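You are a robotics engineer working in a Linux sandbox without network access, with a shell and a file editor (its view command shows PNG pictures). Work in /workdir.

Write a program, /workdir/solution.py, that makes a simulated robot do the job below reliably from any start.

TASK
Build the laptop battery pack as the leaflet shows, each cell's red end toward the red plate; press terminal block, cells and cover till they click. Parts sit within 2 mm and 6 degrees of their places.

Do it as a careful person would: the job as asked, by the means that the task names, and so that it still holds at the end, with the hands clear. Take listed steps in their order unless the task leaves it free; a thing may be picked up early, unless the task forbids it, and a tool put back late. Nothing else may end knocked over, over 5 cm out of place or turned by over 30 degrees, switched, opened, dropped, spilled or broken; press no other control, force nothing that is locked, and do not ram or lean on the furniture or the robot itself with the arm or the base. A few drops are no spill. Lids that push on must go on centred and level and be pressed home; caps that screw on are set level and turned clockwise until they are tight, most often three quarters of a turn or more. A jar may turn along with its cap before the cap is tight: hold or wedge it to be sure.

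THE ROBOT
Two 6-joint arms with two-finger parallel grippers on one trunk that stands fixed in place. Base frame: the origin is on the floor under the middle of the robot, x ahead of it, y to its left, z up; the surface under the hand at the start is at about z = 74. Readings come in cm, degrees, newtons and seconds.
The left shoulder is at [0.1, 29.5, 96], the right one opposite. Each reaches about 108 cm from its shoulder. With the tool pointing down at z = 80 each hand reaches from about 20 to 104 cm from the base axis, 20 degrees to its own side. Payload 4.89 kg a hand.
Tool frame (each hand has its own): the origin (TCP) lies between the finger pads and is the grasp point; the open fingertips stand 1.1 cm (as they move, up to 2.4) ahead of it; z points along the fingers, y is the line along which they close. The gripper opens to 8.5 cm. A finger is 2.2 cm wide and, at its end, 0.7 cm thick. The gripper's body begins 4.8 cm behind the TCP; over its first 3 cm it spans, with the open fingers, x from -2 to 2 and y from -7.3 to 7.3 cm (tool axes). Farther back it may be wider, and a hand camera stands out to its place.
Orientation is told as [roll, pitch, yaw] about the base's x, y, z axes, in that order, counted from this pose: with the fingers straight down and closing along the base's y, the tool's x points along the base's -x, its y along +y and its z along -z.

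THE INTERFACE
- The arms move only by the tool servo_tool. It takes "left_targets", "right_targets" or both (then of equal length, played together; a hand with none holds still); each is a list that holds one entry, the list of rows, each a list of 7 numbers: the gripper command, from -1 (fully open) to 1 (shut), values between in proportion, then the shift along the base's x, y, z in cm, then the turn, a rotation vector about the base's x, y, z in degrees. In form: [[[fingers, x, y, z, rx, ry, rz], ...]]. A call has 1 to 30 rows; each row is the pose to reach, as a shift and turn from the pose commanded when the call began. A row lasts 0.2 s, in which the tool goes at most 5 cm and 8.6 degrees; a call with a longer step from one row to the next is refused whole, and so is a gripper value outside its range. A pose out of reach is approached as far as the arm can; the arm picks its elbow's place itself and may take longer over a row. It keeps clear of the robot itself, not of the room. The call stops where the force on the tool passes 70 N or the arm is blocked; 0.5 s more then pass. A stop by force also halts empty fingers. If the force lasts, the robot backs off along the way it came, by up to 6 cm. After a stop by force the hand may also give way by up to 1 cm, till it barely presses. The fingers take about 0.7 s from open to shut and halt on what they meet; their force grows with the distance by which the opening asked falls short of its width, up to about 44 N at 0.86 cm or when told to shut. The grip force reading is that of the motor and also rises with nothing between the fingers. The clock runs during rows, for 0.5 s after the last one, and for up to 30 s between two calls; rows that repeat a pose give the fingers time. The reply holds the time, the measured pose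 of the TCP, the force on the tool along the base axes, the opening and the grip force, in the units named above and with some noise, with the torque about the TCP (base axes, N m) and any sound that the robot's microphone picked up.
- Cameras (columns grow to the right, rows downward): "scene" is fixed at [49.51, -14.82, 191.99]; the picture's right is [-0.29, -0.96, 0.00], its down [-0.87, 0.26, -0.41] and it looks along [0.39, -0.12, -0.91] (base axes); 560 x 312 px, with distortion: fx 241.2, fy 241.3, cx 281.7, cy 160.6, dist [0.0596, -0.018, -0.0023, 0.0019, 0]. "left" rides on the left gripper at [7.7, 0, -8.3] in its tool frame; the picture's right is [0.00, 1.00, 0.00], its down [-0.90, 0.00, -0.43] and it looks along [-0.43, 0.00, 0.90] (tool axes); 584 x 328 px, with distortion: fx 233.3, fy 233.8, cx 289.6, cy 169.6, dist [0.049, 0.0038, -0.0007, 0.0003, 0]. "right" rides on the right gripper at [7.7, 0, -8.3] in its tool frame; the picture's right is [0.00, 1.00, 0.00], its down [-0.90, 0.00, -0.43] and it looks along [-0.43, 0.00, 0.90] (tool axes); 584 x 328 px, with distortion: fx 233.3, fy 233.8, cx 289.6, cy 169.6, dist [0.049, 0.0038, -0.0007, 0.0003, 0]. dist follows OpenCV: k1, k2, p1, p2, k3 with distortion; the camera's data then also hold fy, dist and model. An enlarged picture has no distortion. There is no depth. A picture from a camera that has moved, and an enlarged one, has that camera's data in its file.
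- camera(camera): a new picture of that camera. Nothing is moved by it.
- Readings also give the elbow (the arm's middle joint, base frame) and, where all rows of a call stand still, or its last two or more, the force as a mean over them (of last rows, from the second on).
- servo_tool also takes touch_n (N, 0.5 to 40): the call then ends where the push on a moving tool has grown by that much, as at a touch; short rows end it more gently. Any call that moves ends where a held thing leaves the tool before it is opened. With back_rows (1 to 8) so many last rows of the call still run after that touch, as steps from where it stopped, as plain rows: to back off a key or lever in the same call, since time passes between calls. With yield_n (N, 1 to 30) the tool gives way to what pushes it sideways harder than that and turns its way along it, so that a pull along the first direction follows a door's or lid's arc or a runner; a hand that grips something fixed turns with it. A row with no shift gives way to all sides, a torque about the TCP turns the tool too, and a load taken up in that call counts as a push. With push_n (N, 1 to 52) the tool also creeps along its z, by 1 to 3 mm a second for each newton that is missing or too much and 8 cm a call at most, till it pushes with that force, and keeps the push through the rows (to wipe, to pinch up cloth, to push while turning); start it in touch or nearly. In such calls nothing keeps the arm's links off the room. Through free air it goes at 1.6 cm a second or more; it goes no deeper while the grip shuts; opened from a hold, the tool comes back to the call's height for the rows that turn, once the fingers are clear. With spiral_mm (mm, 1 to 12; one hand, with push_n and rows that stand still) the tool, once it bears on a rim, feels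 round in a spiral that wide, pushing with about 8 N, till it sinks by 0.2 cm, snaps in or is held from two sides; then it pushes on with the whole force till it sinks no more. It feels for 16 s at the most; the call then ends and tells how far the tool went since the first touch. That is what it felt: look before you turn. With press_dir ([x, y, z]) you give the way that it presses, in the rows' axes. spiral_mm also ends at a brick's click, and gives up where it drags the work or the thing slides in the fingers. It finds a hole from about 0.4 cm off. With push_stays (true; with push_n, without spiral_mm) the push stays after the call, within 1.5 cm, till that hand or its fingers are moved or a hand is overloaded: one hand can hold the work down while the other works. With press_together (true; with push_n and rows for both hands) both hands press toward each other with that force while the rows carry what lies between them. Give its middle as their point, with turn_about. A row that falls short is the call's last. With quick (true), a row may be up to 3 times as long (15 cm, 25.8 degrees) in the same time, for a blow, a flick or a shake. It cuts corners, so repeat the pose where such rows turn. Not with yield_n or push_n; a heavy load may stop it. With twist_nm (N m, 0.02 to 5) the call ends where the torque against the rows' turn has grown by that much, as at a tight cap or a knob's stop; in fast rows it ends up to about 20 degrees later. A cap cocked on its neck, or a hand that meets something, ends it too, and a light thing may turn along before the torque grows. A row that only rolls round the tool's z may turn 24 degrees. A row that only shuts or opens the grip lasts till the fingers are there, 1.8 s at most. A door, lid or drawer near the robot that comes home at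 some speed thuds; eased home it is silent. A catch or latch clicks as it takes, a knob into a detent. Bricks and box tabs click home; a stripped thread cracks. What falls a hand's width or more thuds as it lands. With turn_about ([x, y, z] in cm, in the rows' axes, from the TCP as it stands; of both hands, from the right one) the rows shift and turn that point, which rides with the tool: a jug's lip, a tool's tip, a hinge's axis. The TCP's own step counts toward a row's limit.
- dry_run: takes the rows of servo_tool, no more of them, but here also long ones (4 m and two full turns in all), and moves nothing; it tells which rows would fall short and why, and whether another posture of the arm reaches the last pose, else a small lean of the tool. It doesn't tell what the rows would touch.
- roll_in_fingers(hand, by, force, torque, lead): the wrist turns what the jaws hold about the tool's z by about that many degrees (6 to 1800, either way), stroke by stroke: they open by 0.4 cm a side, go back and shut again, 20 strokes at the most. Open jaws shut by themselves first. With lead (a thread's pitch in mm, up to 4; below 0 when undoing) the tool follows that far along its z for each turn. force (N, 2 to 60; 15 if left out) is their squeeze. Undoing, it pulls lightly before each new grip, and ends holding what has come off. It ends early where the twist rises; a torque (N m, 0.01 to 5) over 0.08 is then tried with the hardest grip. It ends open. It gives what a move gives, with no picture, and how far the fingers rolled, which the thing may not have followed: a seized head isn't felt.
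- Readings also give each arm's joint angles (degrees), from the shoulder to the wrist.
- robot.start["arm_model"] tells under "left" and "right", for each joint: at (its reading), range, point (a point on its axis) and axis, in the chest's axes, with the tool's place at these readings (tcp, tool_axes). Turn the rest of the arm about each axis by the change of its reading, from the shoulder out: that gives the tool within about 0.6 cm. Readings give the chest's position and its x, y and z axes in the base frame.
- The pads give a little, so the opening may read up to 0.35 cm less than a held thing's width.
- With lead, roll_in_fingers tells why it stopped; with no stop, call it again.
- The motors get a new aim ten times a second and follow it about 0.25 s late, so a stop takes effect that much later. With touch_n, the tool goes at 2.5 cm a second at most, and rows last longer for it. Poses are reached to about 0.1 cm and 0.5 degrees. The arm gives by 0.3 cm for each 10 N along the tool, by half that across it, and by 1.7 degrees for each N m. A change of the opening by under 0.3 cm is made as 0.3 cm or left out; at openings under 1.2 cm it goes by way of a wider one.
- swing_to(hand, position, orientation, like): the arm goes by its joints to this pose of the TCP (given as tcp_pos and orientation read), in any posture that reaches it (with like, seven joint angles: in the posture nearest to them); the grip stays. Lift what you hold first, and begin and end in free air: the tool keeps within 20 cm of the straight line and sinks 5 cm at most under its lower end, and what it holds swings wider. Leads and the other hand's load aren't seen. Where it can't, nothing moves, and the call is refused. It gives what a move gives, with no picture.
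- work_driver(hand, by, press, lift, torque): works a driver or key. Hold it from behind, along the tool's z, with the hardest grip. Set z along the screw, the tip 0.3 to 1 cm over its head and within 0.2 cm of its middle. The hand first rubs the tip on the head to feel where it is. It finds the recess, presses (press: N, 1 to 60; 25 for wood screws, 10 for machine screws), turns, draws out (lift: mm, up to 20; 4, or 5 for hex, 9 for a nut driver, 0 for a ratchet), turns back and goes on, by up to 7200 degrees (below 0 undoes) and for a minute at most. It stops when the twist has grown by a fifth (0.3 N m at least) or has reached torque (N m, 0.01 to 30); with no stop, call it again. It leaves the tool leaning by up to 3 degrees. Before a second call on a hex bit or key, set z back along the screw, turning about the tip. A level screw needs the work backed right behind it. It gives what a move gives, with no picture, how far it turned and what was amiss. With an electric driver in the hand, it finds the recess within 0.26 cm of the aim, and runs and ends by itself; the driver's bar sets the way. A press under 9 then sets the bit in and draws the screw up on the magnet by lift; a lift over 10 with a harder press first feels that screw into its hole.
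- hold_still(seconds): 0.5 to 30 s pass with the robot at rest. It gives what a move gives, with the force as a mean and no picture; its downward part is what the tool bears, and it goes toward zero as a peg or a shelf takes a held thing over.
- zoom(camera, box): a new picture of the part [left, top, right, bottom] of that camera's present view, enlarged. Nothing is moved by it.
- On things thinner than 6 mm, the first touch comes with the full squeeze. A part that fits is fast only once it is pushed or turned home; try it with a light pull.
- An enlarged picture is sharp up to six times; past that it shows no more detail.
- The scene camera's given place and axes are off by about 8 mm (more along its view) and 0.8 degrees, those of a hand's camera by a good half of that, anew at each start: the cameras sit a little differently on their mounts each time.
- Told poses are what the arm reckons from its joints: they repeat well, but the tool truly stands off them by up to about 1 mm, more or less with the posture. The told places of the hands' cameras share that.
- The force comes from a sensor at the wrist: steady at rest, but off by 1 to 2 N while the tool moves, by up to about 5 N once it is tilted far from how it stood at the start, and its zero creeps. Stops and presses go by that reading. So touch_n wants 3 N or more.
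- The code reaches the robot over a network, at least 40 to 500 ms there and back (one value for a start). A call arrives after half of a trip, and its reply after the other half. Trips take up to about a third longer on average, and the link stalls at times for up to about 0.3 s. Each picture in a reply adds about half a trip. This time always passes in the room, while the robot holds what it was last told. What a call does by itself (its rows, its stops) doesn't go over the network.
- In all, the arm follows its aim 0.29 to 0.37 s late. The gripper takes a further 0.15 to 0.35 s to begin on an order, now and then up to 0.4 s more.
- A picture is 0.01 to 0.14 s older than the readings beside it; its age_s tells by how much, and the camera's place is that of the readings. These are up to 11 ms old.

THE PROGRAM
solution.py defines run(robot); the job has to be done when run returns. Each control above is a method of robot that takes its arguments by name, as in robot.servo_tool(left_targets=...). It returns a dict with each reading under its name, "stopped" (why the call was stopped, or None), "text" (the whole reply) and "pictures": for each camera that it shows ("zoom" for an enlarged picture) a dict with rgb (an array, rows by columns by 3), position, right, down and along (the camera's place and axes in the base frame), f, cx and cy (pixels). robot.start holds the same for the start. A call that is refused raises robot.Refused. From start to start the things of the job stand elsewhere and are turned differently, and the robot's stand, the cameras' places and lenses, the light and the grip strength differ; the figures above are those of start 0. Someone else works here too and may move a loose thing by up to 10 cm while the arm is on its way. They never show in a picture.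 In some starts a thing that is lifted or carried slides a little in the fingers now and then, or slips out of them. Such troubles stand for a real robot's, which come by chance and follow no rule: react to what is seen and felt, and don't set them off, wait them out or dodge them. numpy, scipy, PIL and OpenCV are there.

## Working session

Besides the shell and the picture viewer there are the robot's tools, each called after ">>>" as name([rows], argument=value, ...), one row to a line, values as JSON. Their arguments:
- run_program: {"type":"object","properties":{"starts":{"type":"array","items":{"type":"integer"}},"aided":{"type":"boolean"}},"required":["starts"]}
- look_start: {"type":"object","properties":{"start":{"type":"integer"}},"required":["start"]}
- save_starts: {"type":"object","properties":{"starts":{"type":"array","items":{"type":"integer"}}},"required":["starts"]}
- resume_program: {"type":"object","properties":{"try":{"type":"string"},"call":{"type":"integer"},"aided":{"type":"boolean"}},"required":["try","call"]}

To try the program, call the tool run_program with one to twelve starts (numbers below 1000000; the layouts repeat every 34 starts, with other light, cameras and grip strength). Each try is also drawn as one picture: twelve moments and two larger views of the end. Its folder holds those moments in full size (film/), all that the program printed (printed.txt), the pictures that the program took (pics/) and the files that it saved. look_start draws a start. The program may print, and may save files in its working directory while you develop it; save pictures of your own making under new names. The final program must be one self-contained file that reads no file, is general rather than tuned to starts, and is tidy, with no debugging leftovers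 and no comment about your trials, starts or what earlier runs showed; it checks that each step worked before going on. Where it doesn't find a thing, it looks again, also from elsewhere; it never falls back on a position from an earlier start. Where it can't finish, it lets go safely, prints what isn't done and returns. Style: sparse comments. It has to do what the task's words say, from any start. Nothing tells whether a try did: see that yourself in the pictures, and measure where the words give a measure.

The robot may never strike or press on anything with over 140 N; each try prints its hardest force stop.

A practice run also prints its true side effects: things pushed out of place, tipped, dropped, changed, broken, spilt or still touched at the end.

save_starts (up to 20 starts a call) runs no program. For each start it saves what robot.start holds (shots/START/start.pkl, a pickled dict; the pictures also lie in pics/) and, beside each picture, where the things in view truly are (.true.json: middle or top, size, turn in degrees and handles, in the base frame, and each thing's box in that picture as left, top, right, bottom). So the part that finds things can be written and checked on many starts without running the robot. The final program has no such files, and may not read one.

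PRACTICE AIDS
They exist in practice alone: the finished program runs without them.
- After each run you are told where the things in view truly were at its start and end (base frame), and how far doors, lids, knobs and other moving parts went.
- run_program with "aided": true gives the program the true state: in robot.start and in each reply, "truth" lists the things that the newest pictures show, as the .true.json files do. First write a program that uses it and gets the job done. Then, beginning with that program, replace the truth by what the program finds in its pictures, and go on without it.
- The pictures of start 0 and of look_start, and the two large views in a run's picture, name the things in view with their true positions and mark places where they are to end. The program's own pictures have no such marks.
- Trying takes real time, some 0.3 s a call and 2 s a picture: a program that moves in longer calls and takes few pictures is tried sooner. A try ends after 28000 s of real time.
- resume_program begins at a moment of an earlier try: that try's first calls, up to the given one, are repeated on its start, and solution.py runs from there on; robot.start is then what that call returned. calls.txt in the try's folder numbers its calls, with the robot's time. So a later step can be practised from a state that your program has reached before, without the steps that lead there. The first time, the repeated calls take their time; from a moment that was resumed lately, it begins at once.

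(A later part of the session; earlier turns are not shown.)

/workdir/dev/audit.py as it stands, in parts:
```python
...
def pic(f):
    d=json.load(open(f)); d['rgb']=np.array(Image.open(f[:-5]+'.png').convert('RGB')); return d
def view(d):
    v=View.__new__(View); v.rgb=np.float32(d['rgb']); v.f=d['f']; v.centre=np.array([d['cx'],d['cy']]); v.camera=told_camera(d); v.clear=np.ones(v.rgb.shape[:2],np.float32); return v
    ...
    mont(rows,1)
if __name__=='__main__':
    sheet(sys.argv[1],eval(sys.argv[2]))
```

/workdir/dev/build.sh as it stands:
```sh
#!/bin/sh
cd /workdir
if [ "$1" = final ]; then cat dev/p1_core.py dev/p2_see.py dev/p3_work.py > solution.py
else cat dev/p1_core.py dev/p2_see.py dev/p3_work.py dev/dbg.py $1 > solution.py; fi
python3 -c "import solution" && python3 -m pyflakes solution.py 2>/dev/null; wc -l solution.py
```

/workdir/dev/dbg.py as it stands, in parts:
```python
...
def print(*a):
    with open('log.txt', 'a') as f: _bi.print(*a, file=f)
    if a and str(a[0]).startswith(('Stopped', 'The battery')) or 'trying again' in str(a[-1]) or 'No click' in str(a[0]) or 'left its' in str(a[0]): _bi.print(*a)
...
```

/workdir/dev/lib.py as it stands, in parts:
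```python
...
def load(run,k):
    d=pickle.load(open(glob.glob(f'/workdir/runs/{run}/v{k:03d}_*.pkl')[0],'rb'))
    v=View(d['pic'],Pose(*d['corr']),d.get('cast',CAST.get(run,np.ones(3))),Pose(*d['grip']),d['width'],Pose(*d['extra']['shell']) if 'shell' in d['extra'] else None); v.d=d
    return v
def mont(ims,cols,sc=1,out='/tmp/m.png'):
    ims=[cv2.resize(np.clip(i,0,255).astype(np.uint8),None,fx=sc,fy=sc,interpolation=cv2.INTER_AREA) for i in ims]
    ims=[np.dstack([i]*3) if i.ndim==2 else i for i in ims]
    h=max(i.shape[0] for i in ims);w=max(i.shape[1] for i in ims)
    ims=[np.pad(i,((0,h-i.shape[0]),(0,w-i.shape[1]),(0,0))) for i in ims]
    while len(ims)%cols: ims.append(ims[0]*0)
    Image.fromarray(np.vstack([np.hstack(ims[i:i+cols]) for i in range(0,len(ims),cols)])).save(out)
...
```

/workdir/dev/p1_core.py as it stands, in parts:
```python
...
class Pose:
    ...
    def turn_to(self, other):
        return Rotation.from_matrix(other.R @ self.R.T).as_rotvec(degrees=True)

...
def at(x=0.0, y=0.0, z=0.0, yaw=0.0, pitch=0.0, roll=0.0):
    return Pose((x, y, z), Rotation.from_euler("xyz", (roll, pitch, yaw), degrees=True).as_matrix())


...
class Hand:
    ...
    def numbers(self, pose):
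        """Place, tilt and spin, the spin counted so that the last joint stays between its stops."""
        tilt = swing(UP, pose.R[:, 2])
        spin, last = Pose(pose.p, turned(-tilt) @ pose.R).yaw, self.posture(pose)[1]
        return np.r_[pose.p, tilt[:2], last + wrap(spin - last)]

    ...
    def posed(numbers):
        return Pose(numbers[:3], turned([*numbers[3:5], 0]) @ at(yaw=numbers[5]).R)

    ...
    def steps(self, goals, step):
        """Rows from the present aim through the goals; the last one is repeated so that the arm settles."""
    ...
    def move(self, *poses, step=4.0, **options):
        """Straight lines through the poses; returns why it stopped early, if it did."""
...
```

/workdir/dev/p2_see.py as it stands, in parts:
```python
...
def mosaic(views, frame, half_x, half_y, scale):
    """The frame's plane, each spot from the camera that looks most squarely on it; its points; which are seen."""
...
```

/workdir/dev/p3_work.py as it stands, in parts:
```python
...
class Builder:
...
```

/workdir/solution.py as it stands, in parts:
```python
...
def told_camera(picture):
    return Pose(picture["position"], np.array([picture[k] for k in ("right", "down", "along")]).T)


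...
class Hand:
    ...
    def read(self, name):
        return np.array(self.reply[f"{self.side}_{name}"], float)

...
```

View /tmp/m.png

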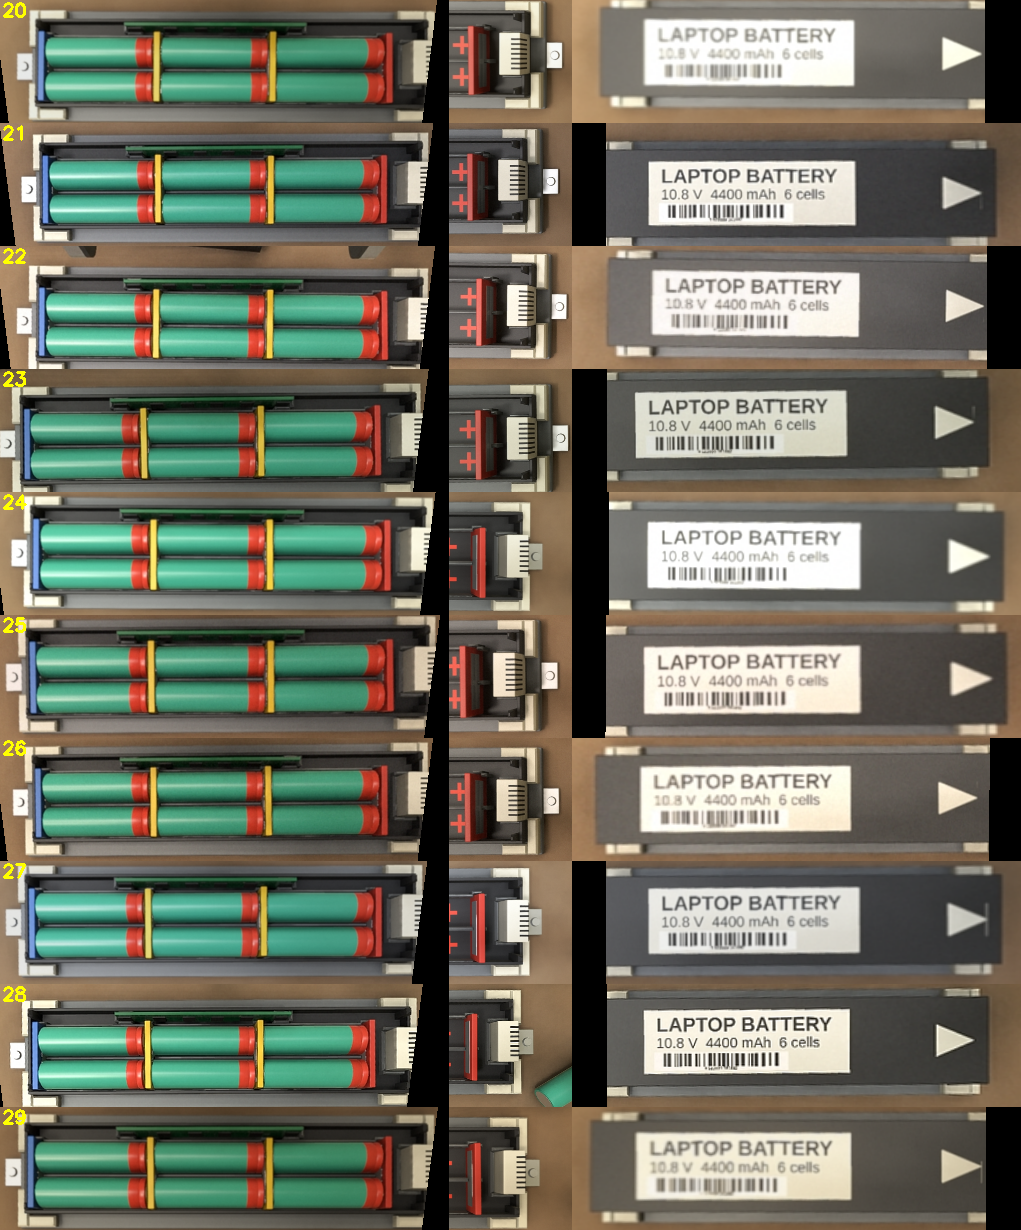

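```bash
cd /workdir && cat > /tmp/v.py <<'E'
exec(open('/workdir/dev/audit.py').read().split("if __name__")[0])
F=sorted(glob.glob('/workdir/runs/038_start24/pics/*_zoom.json'))
ims=[]
for f in F[38:50]:
    d=pic(f); im=cv2.resize(d['rgb'],(280,158),interpolation=cv2.INTER_AREA)
    cv2.putText(im,os.path.basename(f)[:3]+' %.0f %.0f %.0f'%tuple(d['position']),(2,14),0,.45,(255,255,0),1); ims.append(im)
mont(ims,4)
E
python3 /tmp/v.py; md5sum solution.py
```

```text
5b809d36bfb33107d50c5e8dbc5c1b6a  solution.py
```

View /tmp/m.png

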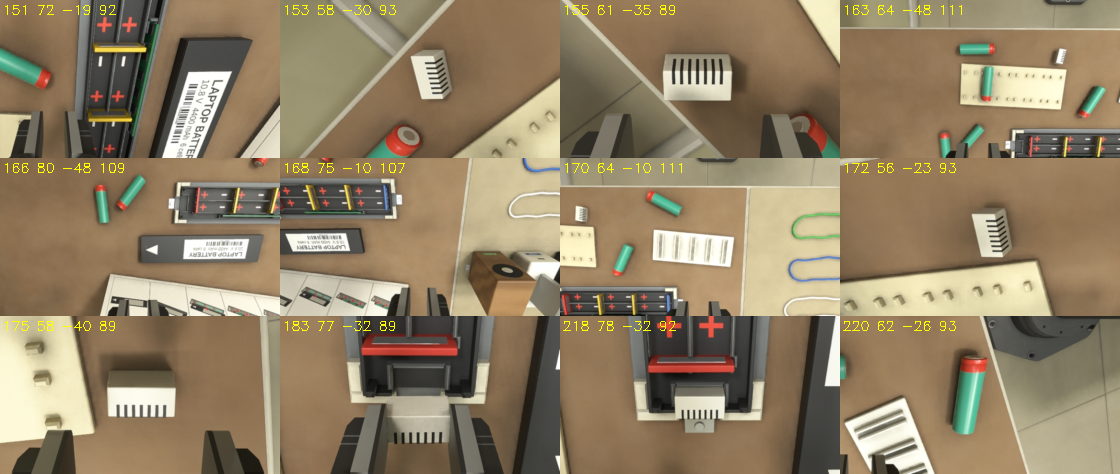

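>>> run_program(starts=[30,31,32,33])

```text
start 30: the program ran to its end; ended at 741 s after 376 calls; force stops 0; side effects: none; picture: runs/039_start30/film.png
truly, at the start (base frame, cm): blue minus plate middle [46.9, -11.9, 75.4], turned -94.0 degrees; yellow link plate middle [46.5, -18.3, 75.4], turned -94.0 degrees; yellow link plate middle [47.1, -8.8, 75.4], turned -94.0 degrees; red plus plate middle [46.7, -15.1, 75.4], turned -94.0 degrees; protection board middle [47.3, -5.6, 75.3], turned -4.0 degrees; white terminal block middle [73.1, -14.1, 74.7], turned -9.0 degrees; lithium cell middle [49.1, -25.8, 75.4], turned 0.0 degrees; lithium cell middle [50.9, -57.6, 74.9], turned 164.0 degrees; lithium cell middle [41.5, -30.5, 74.9], turned 86.0 degrees; lithium cell middle [62.4, -54.9, 74.9], turned -86.0 degrees; lithium cell middle [64.1, -43.7, 74.9], turned -95.0 degrees; lithium cell middle [44.5, -42.3, 75.3], turned 172.0 degrees; battery pack cover middle [75.6, -31.2, 74.6], turned 91.0 degrees; slotted parts stand middle [46.9, -11.9, 74.5], turned -94.0 degrees; cell cradle middle [49.1, -34.2, 74.5], turned -90.0 degrees; battery pack shell middle [62.5, -23.0, 75.2], turned -90.0 degrees
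truly, at the end (base frame, cm): blue minus plate middle [62.1, -11.4, 75.5], turned -90.0 degrees; yellow link plate middle [62.2, -18.5, 75.5], turned -90.0 degrees; yellow link plate middle [62.1, -25.5, 75.5], turned -90.0 degrees; red plus plate middle [62.2, -32.5, 75.5], turned -89.0 degrees; protection board middle [64.7, -22.0, 75.5], turned -90.0 degrees; white terminal block middle [62.6, -34.7, 75.4], turned -91.0 degrees; lithium cell middle [63.2, -29.0, 75.6], turned -90.0 degrees; lithium cell middle [63.2, -15.0, 75.6], turned -90.0 degrees; lithium cell middle [61.0, -22.0, 75.6], turned -90.0 degrees; lithium cell middle [61.0, -29.0, 75.6], turned -90.0 degrees; lithium cell middle [63.2, -22.0, 75.6], turned -90.0 degrees; battery pack cover middle [62.6, -23.0, 76.1], turned -90.0 degrees; battery pack shell middle [62.6, -23.0, 75.2], turned -90.0 degrees; cell cradle middle [49.1, -34.2, 74.5], turned -90.0 degrees; slotted parts stand middle [46.9, -12.0, 74.5], turned -94.0 degrees; battery leaflet middle [94.5, -28.5, 87.3], turned -88.0 degrees
The battery pack is built.

start 31: the program ran to its end; ended at 839 s after 556 calls; force stops 0; side effects: none; picture: runs/039_start31/film.png
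truly, at the start (base frame, cm): protection board middle [32.2, -1.9, 75.3], turned -1.0 degrees; white terminal block middle [52.3, -4.4, 74.7], turned -138.0 degrees; lithium cell middle [32.3, -21.6, 74.9], turned -179.0 degrees; lithium cell middle [24.9, -11.1, 74.9], turned -99.0 degrees; lithium cell middle [48.5, -49.1, 74.9], turned 123.0 degrees; lithium cell middle [40.6, -58.1, 74.9], turned -55.0 degrees; lithium cell middle [24.5, -37.0, 75.2], turned -20.0 degrees; lithium cell middle [31.1, -56.2, 74.9], turned -120.0 degrees; battery pack cover middle [51.3, -30.7, 74.6], turned 88.0 degrees; cell cradle middle [30.5, -35.8, 74.5], turned -88.0 degrees; battery leaflet middle [74.0, -29.1, 87.3], turned -88.0 degrees; battery pack shell middle [42.5, -23.0, 75.2], turned -90.0 degrees; slotted parts stand middle [32.1, -8.3, 74.5], turned -91.0 degrees
truly, at the end (base frame, cm): blue minus plate middle [42.1, -11.5, 75.5], turned -90.0 degrees; yellow link plate middle [42.1, -25.5, 75.5], turned -90.0 degrees; yellow link plate middle [42.2, -18.5, 75.5], turned -90.0 degrees; red plus plate middle [42.1, -32.5, 75.5], turned -90.0 degrees; protection board middle [44.7, -22.0, 75.5], turned 90.0 degrees; white terminal block middle [42.6, -34.8, 75.4], turned -90.0 degrees; lithium cell middle [41.0, -15.0, 75.6], turned -90.0 degrees; lithium cell middle [43.2, -15.0, 75.6], turned -90.0 degrees; lithium cell middle [41.0, -22.0, 75.6], turned -90.0 degrees; lithium cell middle [43.2, -29.0, 75.6], turned -90.0 degrees; lithium cell middle [43.2, -22.0, 75.6], turned -90.0 degrees; battery pack cover middle [51.3, -30.7, 74.6], turned 88.0 degrees; battery pack shell middle [42.6, -23.0, 75.2], turned -90.0 degrees; slotted parts stand middle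 [32.1, -8.3, 74.5], turned -91.0 degrees; cell cradle middle [30.5, -35.8, 74.5], turned -88.0 degrees; battery leaflet middle [74.0, -29.1, 87.3], turned -88.0 degrees
Stopped: the cell was not found. Not fitted: cell, cover

start 32: the program ran to its end; ended at 731 s after 386 calls; force stops 0; side effects: none; picture: runs/039_start32/film.png
truly, at the start (base frame, cm): blue minus plate middle [51.7, -17.4, 75.4], turned -93.0 degrees; yellow link plate middle [51.3, -23.8, 75.4], turned -93.0 degrees; yellow link plate middle [51.9, -14.2, 75.4], turned -93.0 degrees; red plus plate middle [51.5, -20.6, 75.4], turned -93.0 degrees; protection board middle [52.0, -11.0, 75.3], turned -3.0 degrees; white terminal block middle [54.4, -32.6, 74.7], turned 152.0 degrees; lithium cell middle [47.3, -37.7, 75.4], turned -23.0 degrees; lithium cell middle [58.3, -67.0, 74.9], turned -103.0 degrees; lithium cell middle [64.5, -54.3, 74.9], turned 24.0 degrees; lithium cell middle [46.6, -30.5, 74.9], turned -89.0 degrees; lithium cell middle [52.8, -65.3, 74.9], turned 112.0 degrees; lithium cell middle [50.8, -45.4, 75.4], turned 72.0 degrees; battery pack cover middle [74.8, -41.3, 74.6], turned -88.0 degrees; slotted parts stand middle [51.7, -17.4, 74.5], turned -93.0 degrees; laptop drive middle [12.0, -70.0, 90.3], turned -83.0 degrees; cell cradle middle [51.2, -46.8, 74.5], turned -92.0 degrees
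truly, at the end (base frame, cm): blue minus plate middle [62.1, -21.5, 75.5], turned -90.0 degrees; yellow link plate middle [62.1, -28.5, 75.5], turned -90.0 degrees; yellow link plate middle [62.2, -35.5, 75.5], turned -89.0 degrees; red plus plate middle [62.1, -42.5, 75.5], turned -88.0 degrees; protection board middle [64.7, -32.0, 75.5], turned -90.0 degrees; white terminal block middle [62.6, -44.7, 75.4], turned -90.0 degrees; lithium cell middle [63.2, -32.0, 75.6], turned -90.0 degrees; lithium cell middle [61.0, -39.0, 75.6], turned -90.0 degrees; lithium cell middle [63.2, -25.0, 75.6], turned -90.0 degrees; lithium cell middle [63.2, -39.0, 75.6], turned -90.0 degrees; battery pack cover middle [62.6, -33.0, 76.1], turned -90.0 degrees; battery pack shell middle [62.6, -33.0, 75.2], turned -90.0 degrees; battery leaflet middle [91.1, -29.7, 87.3], turned -91.0 degrees; cell cradle middle [51.2, -46.8, 74.5], turned -92.0 degrees; slotted parts stand middle [51.7, -17.4, 74.5], turned -93.0 degrees
The battery pack is built.

start 33: the program ran to its end; ended at 795 s after 384 calls; force stops 0; side effects: none; picture: runs/039_start33/film.png
truly, at the start (base frame, cm): blue minus plate middle [62.4, -23.2, 75.4], turned -87.0 degrees; yellow link plate middle [62.8, -29.6, 75.4], turned -87.0 degrees; yellow link plate middle [62.3, -20.0, 75.4], turned -87.0 degrees; red plus plate middle [62.6, -26.4, 75.4], turned -87.0 degrees; protection board middle [62.1, -16.8, 75.3], turned 3.0 degrees; white terminal block middle [57.6, -38.6, 74.7], turned 21.0 degrees; lithium cell middle [56.9, -46.7, 74.9], turned -93.0 degrees; lithium cell middle [71.8, -43.7, 74.9], turned 66.0 degrees; lithium cell middle [68.0, -32.1, 74.9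], turned 177.0 degrees; lithium cell middle [85.1, -52.2, 74.9], turned 25.0 degrees; lithium cell middle [75.7, -61.4, 74.9], turned -148.0 degrees; lithium cell middle [71.4, -69.1, 74.9], turned 29.0 degrees; battery pack cover middle [90.8, -32.4, 74.6], turned -85.0 degrees; cell cradle middle [65.0, -46.0, 74.5], turned -90.0 degrees; laptop drive middle [27.0, -70.0, 90.3], turned -83.0 degrees; wireless card middle [43.0, -83.0, 90.1], turned -83.0 degrees
truly, at the end (base frame, cm): blue minus plate middle [77.2, -21.6, 75.5], turned -91.0 degrees; yellow link plate middle [77.2, -35.6, 75.5], turned -90.0 degrees; yellow link plate middle [77.1, -28.6, 75.5], turned -90.0 degrees; red plus plate middle [77.2, -42.6, 75.5], turned -89.0 degrees; protection board middle [79.8, -32.1, 75.5], turned 90.0 degrees; white terminal block middle [77.6, -44.8, 75.4], turned -90.0 degrees; lithium cell middle [78.2, -25.1, 75.6], turned -90.0 degrees; lithium cell middle [76.0, -25.1, 75.6], turned -90.0 degrees; lithium cell middle [78.2, -32.1, 75.6], turned -90.0 degrees; lithium cell middle [76.0, -39.1, 75.6], turned -90.0 degrees; lithium cell middle [76.0, -32.1, 75.6], turned -90.0 degrees; battery pack cover middle [77.6, -33.1, 76.1], turned -90.0 degrees; battery pack shell middle [77.6, -33.1, 75.2], turned -90.0 degrees; slotted parts stand middle [62.4, -23.3, 74.5], turned -87.0 degrees; cell cradle middle [65.0, -46.0, 74.5], turned -90.0 degrees; battery leaflet middle [108.2, -35.8, 87.3], turned -86.0 degrees
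The battery pack is built.
```

View /workdir/runs/039_start31/film.png

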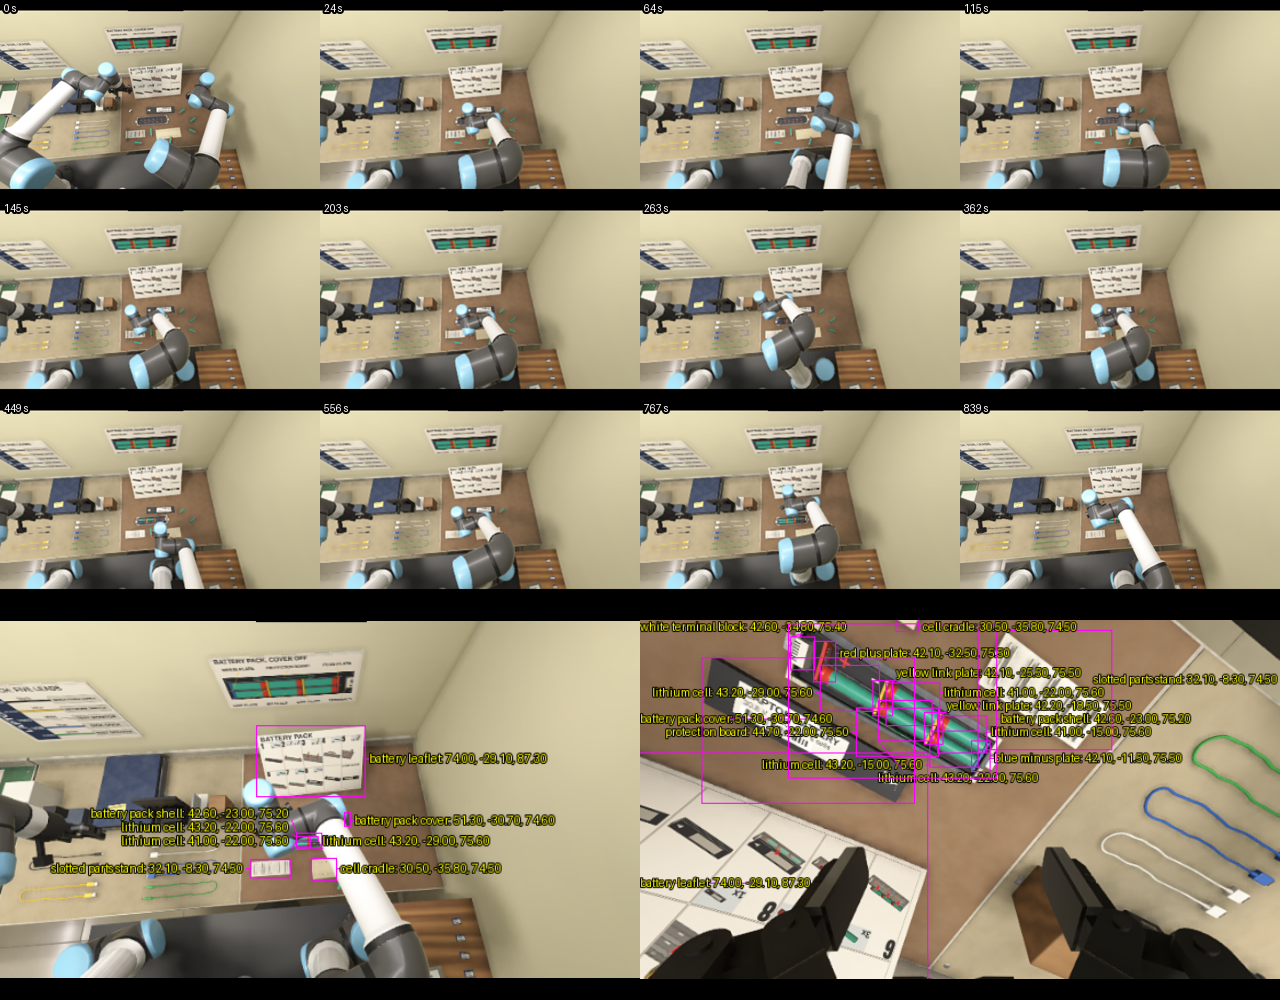

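```bash
cd /workdir && cat > /tmp/v.py <<'E'
exec(open('/workdir/dev/audit.py').read().split("if __name__")[0])
F=sorted(glob.glob('/workdir/runs/039_start31/pics/*_zoom.json'))
P=[pic(f) for f in F]
hi=[i for i,d in enumerate(P) if d['position'][2]>105]
print(len(P),hi)
groups=[];
for i in hi:
    if groups and i-groups[-1][-1]==1: groups[-1].append(i)
    else: groups.append([i])
ims=[]
for g in groups:
    if len(g)>=4:
        V=[view(P[i]) for i in g[-4:]]
        rgb,_,seen=mosaic(V,at(42.6,-29,74,-90),38,26,6); rgb[~seen]=0; ims.append(rgb[::-1])
mont(ims,3)
for i in range(43,min(len(P),80)): print(i,os.path.basename(F[i])[:3],np.round(P[i]['position']).astype(int),end='; ')
E
python3 /tmp/v.py
```

```text
193 [0, 1, 10, 11, 12, 13, 49, 50, 51, 52, 63, 64, 65, 66, 79, 80, 81, 82, 95, 96, 97, 98, 109, 110, 111, 112, 123, 124, 125, 126, 133, 134, 135, 136]
43 188 [ 22 -27  93]; 44 190 [ 20 -31  93]; 45 192 [ 20 -31  93]; 46 194 [ 20 -31  93]; 47 196 [ 20 -31  93]; 48 198 [ 20 -31  93]; 49 200 [ 28 -43 110]; 50 202 [ 50 -43 110]; 51 204 [ 50  -5 110]; 52 207 [ 29  -5 110]; 53 209 [ 33 -18  93]; 54 211 [ 23 -19  89]; 55 218 [ 43 -23  89]; 56 237 [ 43 -23  92]; 57 239 [ 22 -26  93]; 58 241 [ 20 -31  93]; 59 243 [ 20 -31  93]; 60 245 [ 20 -31  93]; 61 248 [ 20 -31  93]; 62 250 [ 20 -31  93]; 63 252 [ 29 -43 110]; 64 254 [ 50 -43 110]; 65 256 [ 50  -5 110]; 66 258 [ 29  -5 110]; 67 260 [ 34 -19  93]; 68 263 [ 50 -13  93]; 69 265 [ 24 -57  93]; 70 267 [ 27 -63  89]; 71 273 [ 43 -30  89]; 72 291 [ 43 -30  92]; 73 294 [ 22 -26  93]; 74 296 [ 20 -31  93]; 75 298 [ 20 -31  93]; 76 300 [ 20 -31  93]; 77 302 [ 20 -31  93]; 78 304 [ 20 -31  93]; 79 306 [ 29 -43 110]; 
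```

View /tmp/m.png

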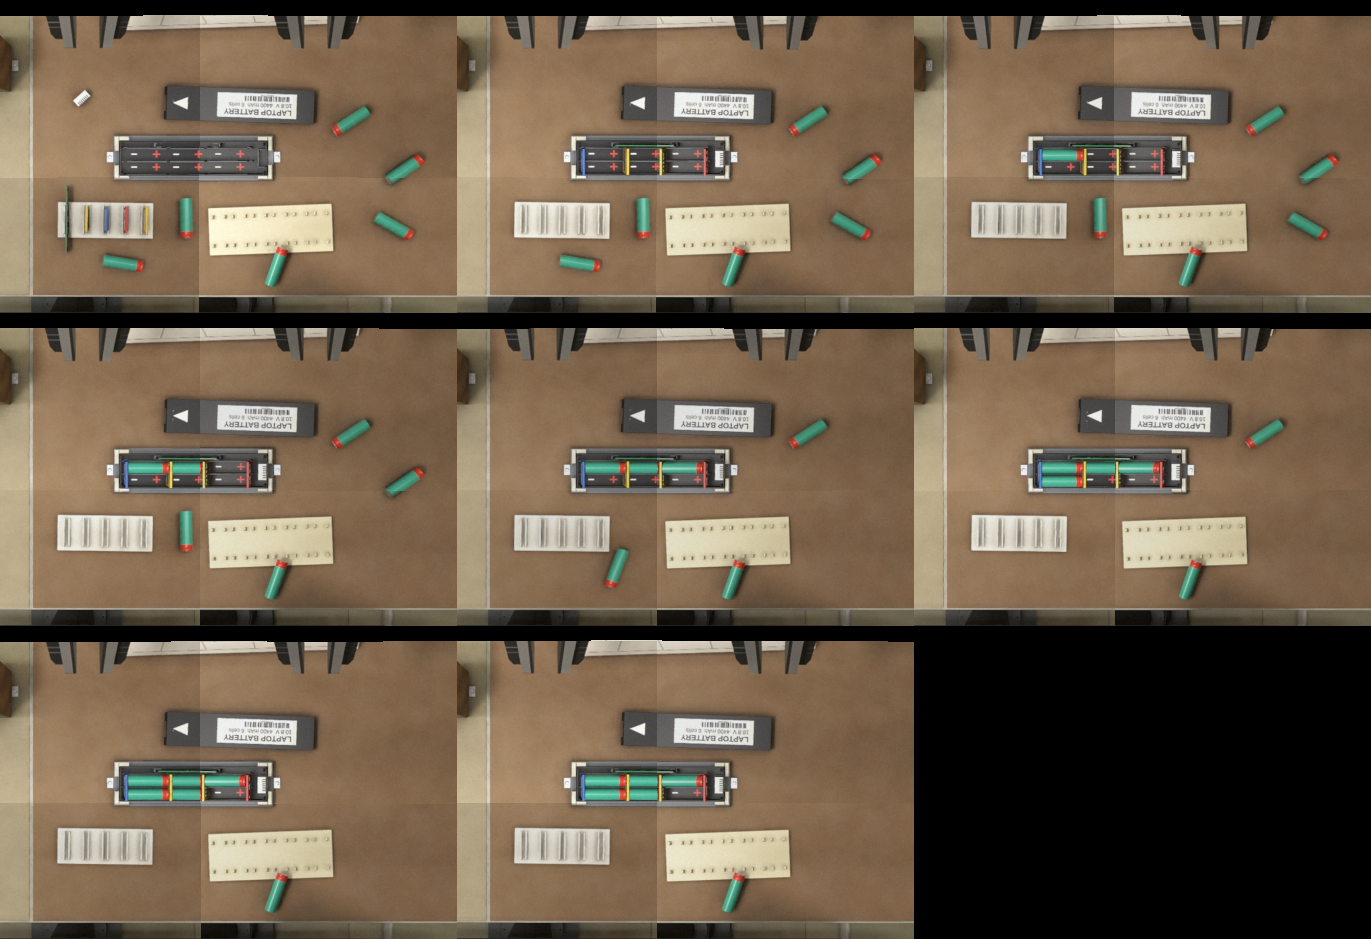

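>>> save_starts(starts=[31])

```text
shots/31: start.pkl, pics/000_scene.true.json, pics/000_right.true.json, pics/000_left.true.json
```

```bash
cd /workdir && awk '$4=="zoom"{n++; if(n>=43&&n<=46) print n-1, $0}' runs/039_start31/calls.txt; python3 - <<'E'
import json,numpy as np,pickle
for k in (188,190,192):
    d=json.load(open(f'/workdir/runs/039_start31/pics/{k}_zoom.json')); print(d['position'],d['right'],d['along'])
s=pickle.load(open('/workdir/shots/31/start.pkl','rb'))
m=s['arm_model']['right']
for k,v in m.items(): print(k,np.round(v,1).tolist())
print(s['chest position'])
E
```

```text
42 155 304.2 s zoom
43 157 308.1 s zoom
44 159 309.4 s zoom
45 161 311.4 s zoom
[21.98, -26.53, 92.93] [0.3407, 0.9401, 0.0069] [0.4092, -0.1417, -0.9014]
[20.21, -31.38, 92.89] [0.3398, 0.9405, 0.0088] [0.4098, -0.1396, -0.9014]
[20.23, -31.37, 92.89] [0.3399, 0.9405, 0.0073] [0.4094, -0.1409, -0.9014]
at [-33.7, -0.4, 0.0, 114.8, 114.3, 90.0, -33.7]
range [[-170.0, 170.0], [-95.0, 112.0], [0.0, 0.0], [2.0, 164.0], [-66.0, 273.0], [-170.0, 170.0], [-175.0, 175.0]]
point [[6.0, -42.0, 0.0], [13.6, -30.5, 0.0], [13.6, -30.5, 0.0], [6.1, -41.2, 42.5], [35.8, -61.0, 26.3], [42.9, -50.5, 26.3], [51.2, -56.0, 16.3]]
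axis [[0.0, 0.0, 1.0], [0.6, 0.8, 0.0], [0.0, 0.0, 0.0], [0.6, 0.8, 0.0], [-0.6, -0.8, 0.0], [-0.8, 0.6, 0.0], [-0.0, 0.0, -1.0]]Traceback (most recent call last):
  File "<stdin>", line 6, in <module>
    return _wrapfunc(a, 'round', decimals=decimals, out=out)
    return _wrapit(obj, method, *args, **kwds)
    result = getattr(arr, method)(*args, **kwds)
numpy._core._exceptions._UFuncOutputCastingError: Cannot cast ufunc 'multiply' output from dtype('float64') to dtype('bool') with casting rule 'same_kind'
```

```bash
cd /workdir && cat > dev/x_near.py <<'E'


def run(robot):
    first = _pk.load(open('/workdir/shots/31/start.pkl', 'rb'))
    now = dict(robot.start); robot.start.update({**first, **{a: b for a, b in now.items() if a != 'pictures'}})
    b = Builder(robot); hand = b.hand; hand.fingers = 0.6
    _bi.print(hand.shoulder, hand.wrist_offset, hand.wrist_length, hand.tool_length, hand.pose, hand.read('joint angles'))
    start = hand.commanded
    def dry(goal):
        aims = hand.steps([hand.numbers(goal)], 3.0)[:-1]
        rows = [[float(v) for v in (hand.fingers, *(a[:3] - start.p), *start.turn_to(hand.posed(a)))] for a in aims]
        return robot.dry_run(right_targets=[rows])
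    r = dry(at(24.5, -37, 80, -20)); _bi.print({k: v for k, v in r.items() if k != 'text'}); _bi.print(r['text'])
    for goal in (at(24.5, -37, 76.5, -20), at(26, -37, 77, -20), at(28, -37, 77, -20), at(24.5, -37, 77, -20, -25), at(24.5, -37, 77, -20, 25), at(24.5, -37, 77, -20, -10), at(24.5, -37, 77, -20, 10)):
        _bi.print(goal, dry(goal)['text'][:330])
E
dev/build.sh dev/x_near.py
```

```text
1691 solution.py
```

>>> resume_program(try="039_start31", call=157)

```text
start 31: the program ran to its end; ended at 309 s after 8 calls; force stops 0; side effects: none; picture: runs/041_start31/film.png
truly, at the start (base frame, cm): protection board middle [32.2, -1.9, 75.3], turned -1.0 degrees; white terminal block middle [52.3, -4.4, 74.7], turned -138.0 degrees; lithium cell middle [32.3, -21.6, 74.9], turned -179.0 degrees; lithium cell middle [24.9, -11.1, 74.9], turned -99.0 degrees; lithium cell middle [48.5, -49.1, 74.9], turned 123.0 degrees; lithium cell middle [40.6, -58.1, 74.9], turned -55.0 degrees; lithium cell middle [24.5, -37.0, 75.2], turned -20.0 degrees; lithium cell middle [31.1, -56.2, 74.9], turned -120.0 degrees; battery pack cover middle [51.3, -30.7, 74.6], turned 88.0 degrees; cell cradle middle [30.5, -35.8, 74.5], turned -88.0 degrees; battery leaflet middle [74.0, -29.1, 87.3], turned -88.0 degrees; battery pack shell middle [42.5, -23.0, 75.2], turned -90.0 degrees; slotted parts stand middle [32.1, -8.3, 74.5], turned -91.0 degrees
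truly, at the end (base frame, cm): blue minus plate middle [42.1, -11.5, 75.5], turned -90.0 degrees; yellow link plate middle [42.1, -25.6, 75.5], turned -90.0 degrees; yellow link plate middle [42.2, -18.6, 75.5], turned -90.0 degrees; red plus plate middle [42.1, -32.6, 75.5], turned -90.0 degrees; protection board middle [44.7, -22.1, 75.5], turned 90.0 degrees; white terminal block middle [42.6, -34.8, 75.4], turned -90.0 degrees; lithium cell middle [32.3, -21.6, 74.9], turned -179.0 degrees; lithium cell middle [24.9, -11.1, 74.9], turned -99.0 degrees; lithium cell middle [48.5, -49.1, 74.9], turned 123.0 degrees; lithium cell middle [40.6, -58.1, 74.9], turned -55.0 degrees; lithium cell middle [24.5, -37.0, 75.2], turned -20.0 degrees; lithium cell middle [31.1, -56.2, 74.9], turned -120.0 degrees; battery pack cover middle [51.3, -30.7, 74.6], turned 88.0 degrees; cell cradle middle [30.5, -35.8, 74.5], turned -88.0 degrees; battery pack shell middle [42.6, -23.1, 75.2], turned -90.0 degrees; slotted parts stand middle [32.1, -8.3, 74.5], turned -91.0 degrees
[  6.01 -41.98  95.99] 12.705579000000004 9.998522999999995 24.199219 (29.27 -29.12 84.61 | 0.3 -0.1 -20.0) [ -1.5 -22.    0.  154.8 133.   89.7  18.4]
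{'stopped': None, 'right hand would fall short': "row 2, 3, 4 (row 2: the arm would meet the robot's body; short by 2.0 cm and 0.0 degrees; no clear posture reaches the last pose from here; it does with the tool turned by [-28.0, 10.0, 0.0] degrees about the base axes)", 'pictures': {}}
right hand would fall short: row 2, 3, 4 (row 2: the arm would meet the robot's body; short by 2.0 cm and 0.0 degrees; no clear posture reaches the last pose from here; it does with the tool turned by [-28.0, 10.0, 0.0] degrees about the base axes)
(24.50 -37.00 76.50 | 0.0 0.0 -20.0) right hand would fall short: row 2, 3, 4, 5 (row 2: the arm would meet the robot's body; short by 2.0 cm and 0.0 degrees; another posture of the arm reaches the last pose)
(26.00 -37.00 77.00 | 0.0 0.0 -20.0) right hand would fall short: row 2, 3, 4 (row 2: the arm would meet the robot's body; short by 2.6 cm and 0.0 degrees; another posture of the arm reaches the last pose)
(28.00 -37.00 77.00 | 0.0 0.0 -20.0) right hand would fall short: row 2, 3, 4 (row 2: the arm would meet the robot's body; short by 2.0 cm and 0.0 degrees; no clear posture reaches the last pose from here; it does with the tool turned by [-6.0, 14.0, 0.0] degrees about the base axes)
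(24.50 -37.00 77.00 | 0.0 -25.0 -20.0) right hand would fall short: row 1, 2, 3, 4 (row 1: the arm would meet the robot's body; short by 1.4 cm and 3.0 degrees; no clear posture reaches the last pose from here; it does with the tool turned by [10.0, 28.0, 0.0] degrees about the base axes)
(24.50 -37.00 77.00 | 0.0 25.0 -20.0) every row is in reach
(24.50 -37.00 77.00 | 0.0 -10.0 -20.0) right hand would fall short: row 1, 2, 3, 4 (row 1: the arm would meet the robot's body; short by 0.7 cm and 1.0 degrees; no clear posture reaches the last pose from here; it does with the tool turned by [5.0, 14.0, 0.0] degrees about the base axes)
(24.50 -37.00 77.00 | 0.0 10.0 -20.0) right hand would fall short: row 2, 3, 4 (row 2: the arm would meet the robot's body; short by 1.7 cm and 1.0 degrees; another posture of the arm reaches the last pose)
```

```bash
cd /workdir && cat > dev/x_near.py <<'E'


def run(robot):
    import re
    first = _pk.load(open('/workdir/shots/31/start.pkl', 'rb'))
    now = dict(robot.start); robot.start.update({**first, **{a: b for a, b in now.items() if a != 'pictures'}})
    b = Builder(robot); hand = b.hand; hand.fingers = 0.3
    hand.move(at(45, -35, 90, 0))
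    def boundary(direction, z, yaw, tilt):
        d = at(yaw=direction)
        R = (d @ at(pitch=tilt) @ at(yaw=yaw)).R
        poses = [Pose((*(hand.shoulder + d @ (r, 0, 0))[:2], z), R) for r in range(36, 12, -1)]
        start = hand.commanded
        first = hand.numbers(poses[0])
        aims = [hand.aim + (first - hand.aim) * k / 3 for k in (1, 2)] + [hand.numbers(p) for p in poses]
        rows = [[float(v) for v in (hand.fingers, *(a[:3] - start.p), *start.turn_to(hand.posed(a)))] for a in aims]
        try: t = robot.dry_run(right_targets=[rows])['text']
        except robot.Refused as e: return 'REF'
        m = re.search(r'\(row (\d+): ([^;]*)', t)
        return '--' if not m else '%2d%s' % (36 - (int(m.group(1)) - 4), 'b' if 'body' in m.group(2) else m.group(2)[-12:])
    for direction in (-35, 15, 55):
        for z, tilt in ((77.3, 0), (81, 0), (85, 0), (77.3, 15), (77.3, 25), (81, 25), (77.3, 40)):
            _bi.print(direction, z, tilt, ' '.join(boundary(direction, z, yaw, tilt) for yaw in (-180, -135, -90, -45, 0, 45, 90)))
E
dev/build.sh dev/x_near.py
```

```text
1699 solution.py
```

>>> resume_program(try="039_start31", call=157)

```text
start 31: the program ran to its end; ended at 320 s after 148 calls; force stops 0; side effects: none; picture: runs/042_start31/film.png
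truly, at the start (base frame, cm): protection board middle [32.2, -1.9, 75.3], turned -1.0 degrees; white terminal block middle [52.3, -4.4, 74.7], turned -138.0 degrees; lithium cell middle [32.3, -21.6, 74.9], turned -179.0 degrees; lithium cell middle [24.9, -11.1, 74.9], turned -99.0 degrees; lithium cell middle [48.5, -49.1, 74.9], turned 123.0 degrees; lithium cell middle [40.6, -58.1, 74.9], turned -55.0 degrees; lithium cell middle [24.5, -37.0, 75.2], turned -20.0 degrees; lithium cell middle [31.1, -56.2, 74.9], turned -120.0 degrees; battery pack cover middle [51.3, -30.7, 74.6], turned 88.0 degrees; cell cradle middle [30.5, -35.8, 74.5], turned -88.0 degrees; battery leaflet middle [74.0, -29.1, 87.3], turned -88.0 degrees; battery pack shell middle [42.5, -23.0, 75.2], turned -90.0 degrees; slotted parts stand middle [32.1, -8.3, 74.5], turned -91.0 degrees
truly, at the end (base frame, cm): blue minus plate middle [42.1, -11.5, 75.5], turned -90.0 degrees; yellow link plate middle [42.1, -25.6, 75.5], turned -90.0 degrees; yellow link plate middle [42.2, -18.6, 75.5], turned -90.0 degrees; red plus plate middle [42.1, -32.6, 75.5], turned -90.0 degrees; protection board middle [44.7, -22.1, 75.5], turned 90.0 degrees; white terminal block middle [42.6, -34.8, 75.4], turned -90.0 degrees; lithium cell middle [32.3, -21.6, 74.9], turned -179.0 degrees; lithium cell middle [24.9, -11.1, 74.9], turned -99.0 degrees; lithium cell middle [48.5, -49.1, 74.9], turned 123.0 degrees; lithium cell middle [40.6, -58.1, 74.9], turned -55.0 degrees; lithium cell middle [24.5, -37.0, 75.2], turned -20.0 degrees; lithium cell middle [31.1, -56.2, 74.9], turned -120.0 degrees; battery pack cover middle [51.3, -30.7, 74.6], turned 88.0 degrees; battery pack shell middle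 [42.6, -23.1, 75.2], turned -90.0 degrees; cell cradle middle [30.5, -35.8, 74.5], turned -88.0 degrees; battery leaflet middle [74.0, -29.1, 87.3], turned -88.0 degrees
-35 77.3 0 37he shoulder) 27b 27b 27b 27b 28b 28b
-35 81 0 37he shoulder) 26b 26b 26b 26b 26b 26b
-35 85 0 37he shoulder) 23b 23b 23b 23b 23b 23b
-35 77.3 15 37he shoulder) 21b 21b 21b 21b 21b 21b
-35 77.3 25 37he shoulder) 16b 17b 17b 17b 17b 17b
-35 81 25 37he shoulder) 15b 17b 16b 16b 15b 17b
-35 77.3 40 37he shoulder) 16b 17b 17b 17b 16b 17b
15 77.3 0 27b 27b 27b 27b 27b 27b 28b
15 81 0 26b 26b 26b 26b 26b 26b 26b
15 85 0 23b 23b 22b 23b 23b 23b 23b
15 77.3 15 21b 21b 21b 21b 21b 21b 21b
15 77.3 25 17b 16b 16b 16b 16b 17b 17b
15 81 25 14b 14b 14b 16b 14b 14b 14b
15 77.3 40 14b 14b 14b 14b 14b 14b 14b
55 77.3 0 27b 27b 27b 27b 27b 27b 27b
55 81 0 26b 26b 26b 26b 26b 26b 26b
55 85 0 23b 23b 22b 23b 23b 23b 23b
55 77.3 15 25b 25b 23b 21b 25b 25b 23b
55 77.3 25 25b 24b 23b 22b 25b 24b 23b
55 81 25 23b 23b 23b 22b 23b 23b 23b
55 77.3 40 24b 24b 23b 22b 24b 24b 23b
```

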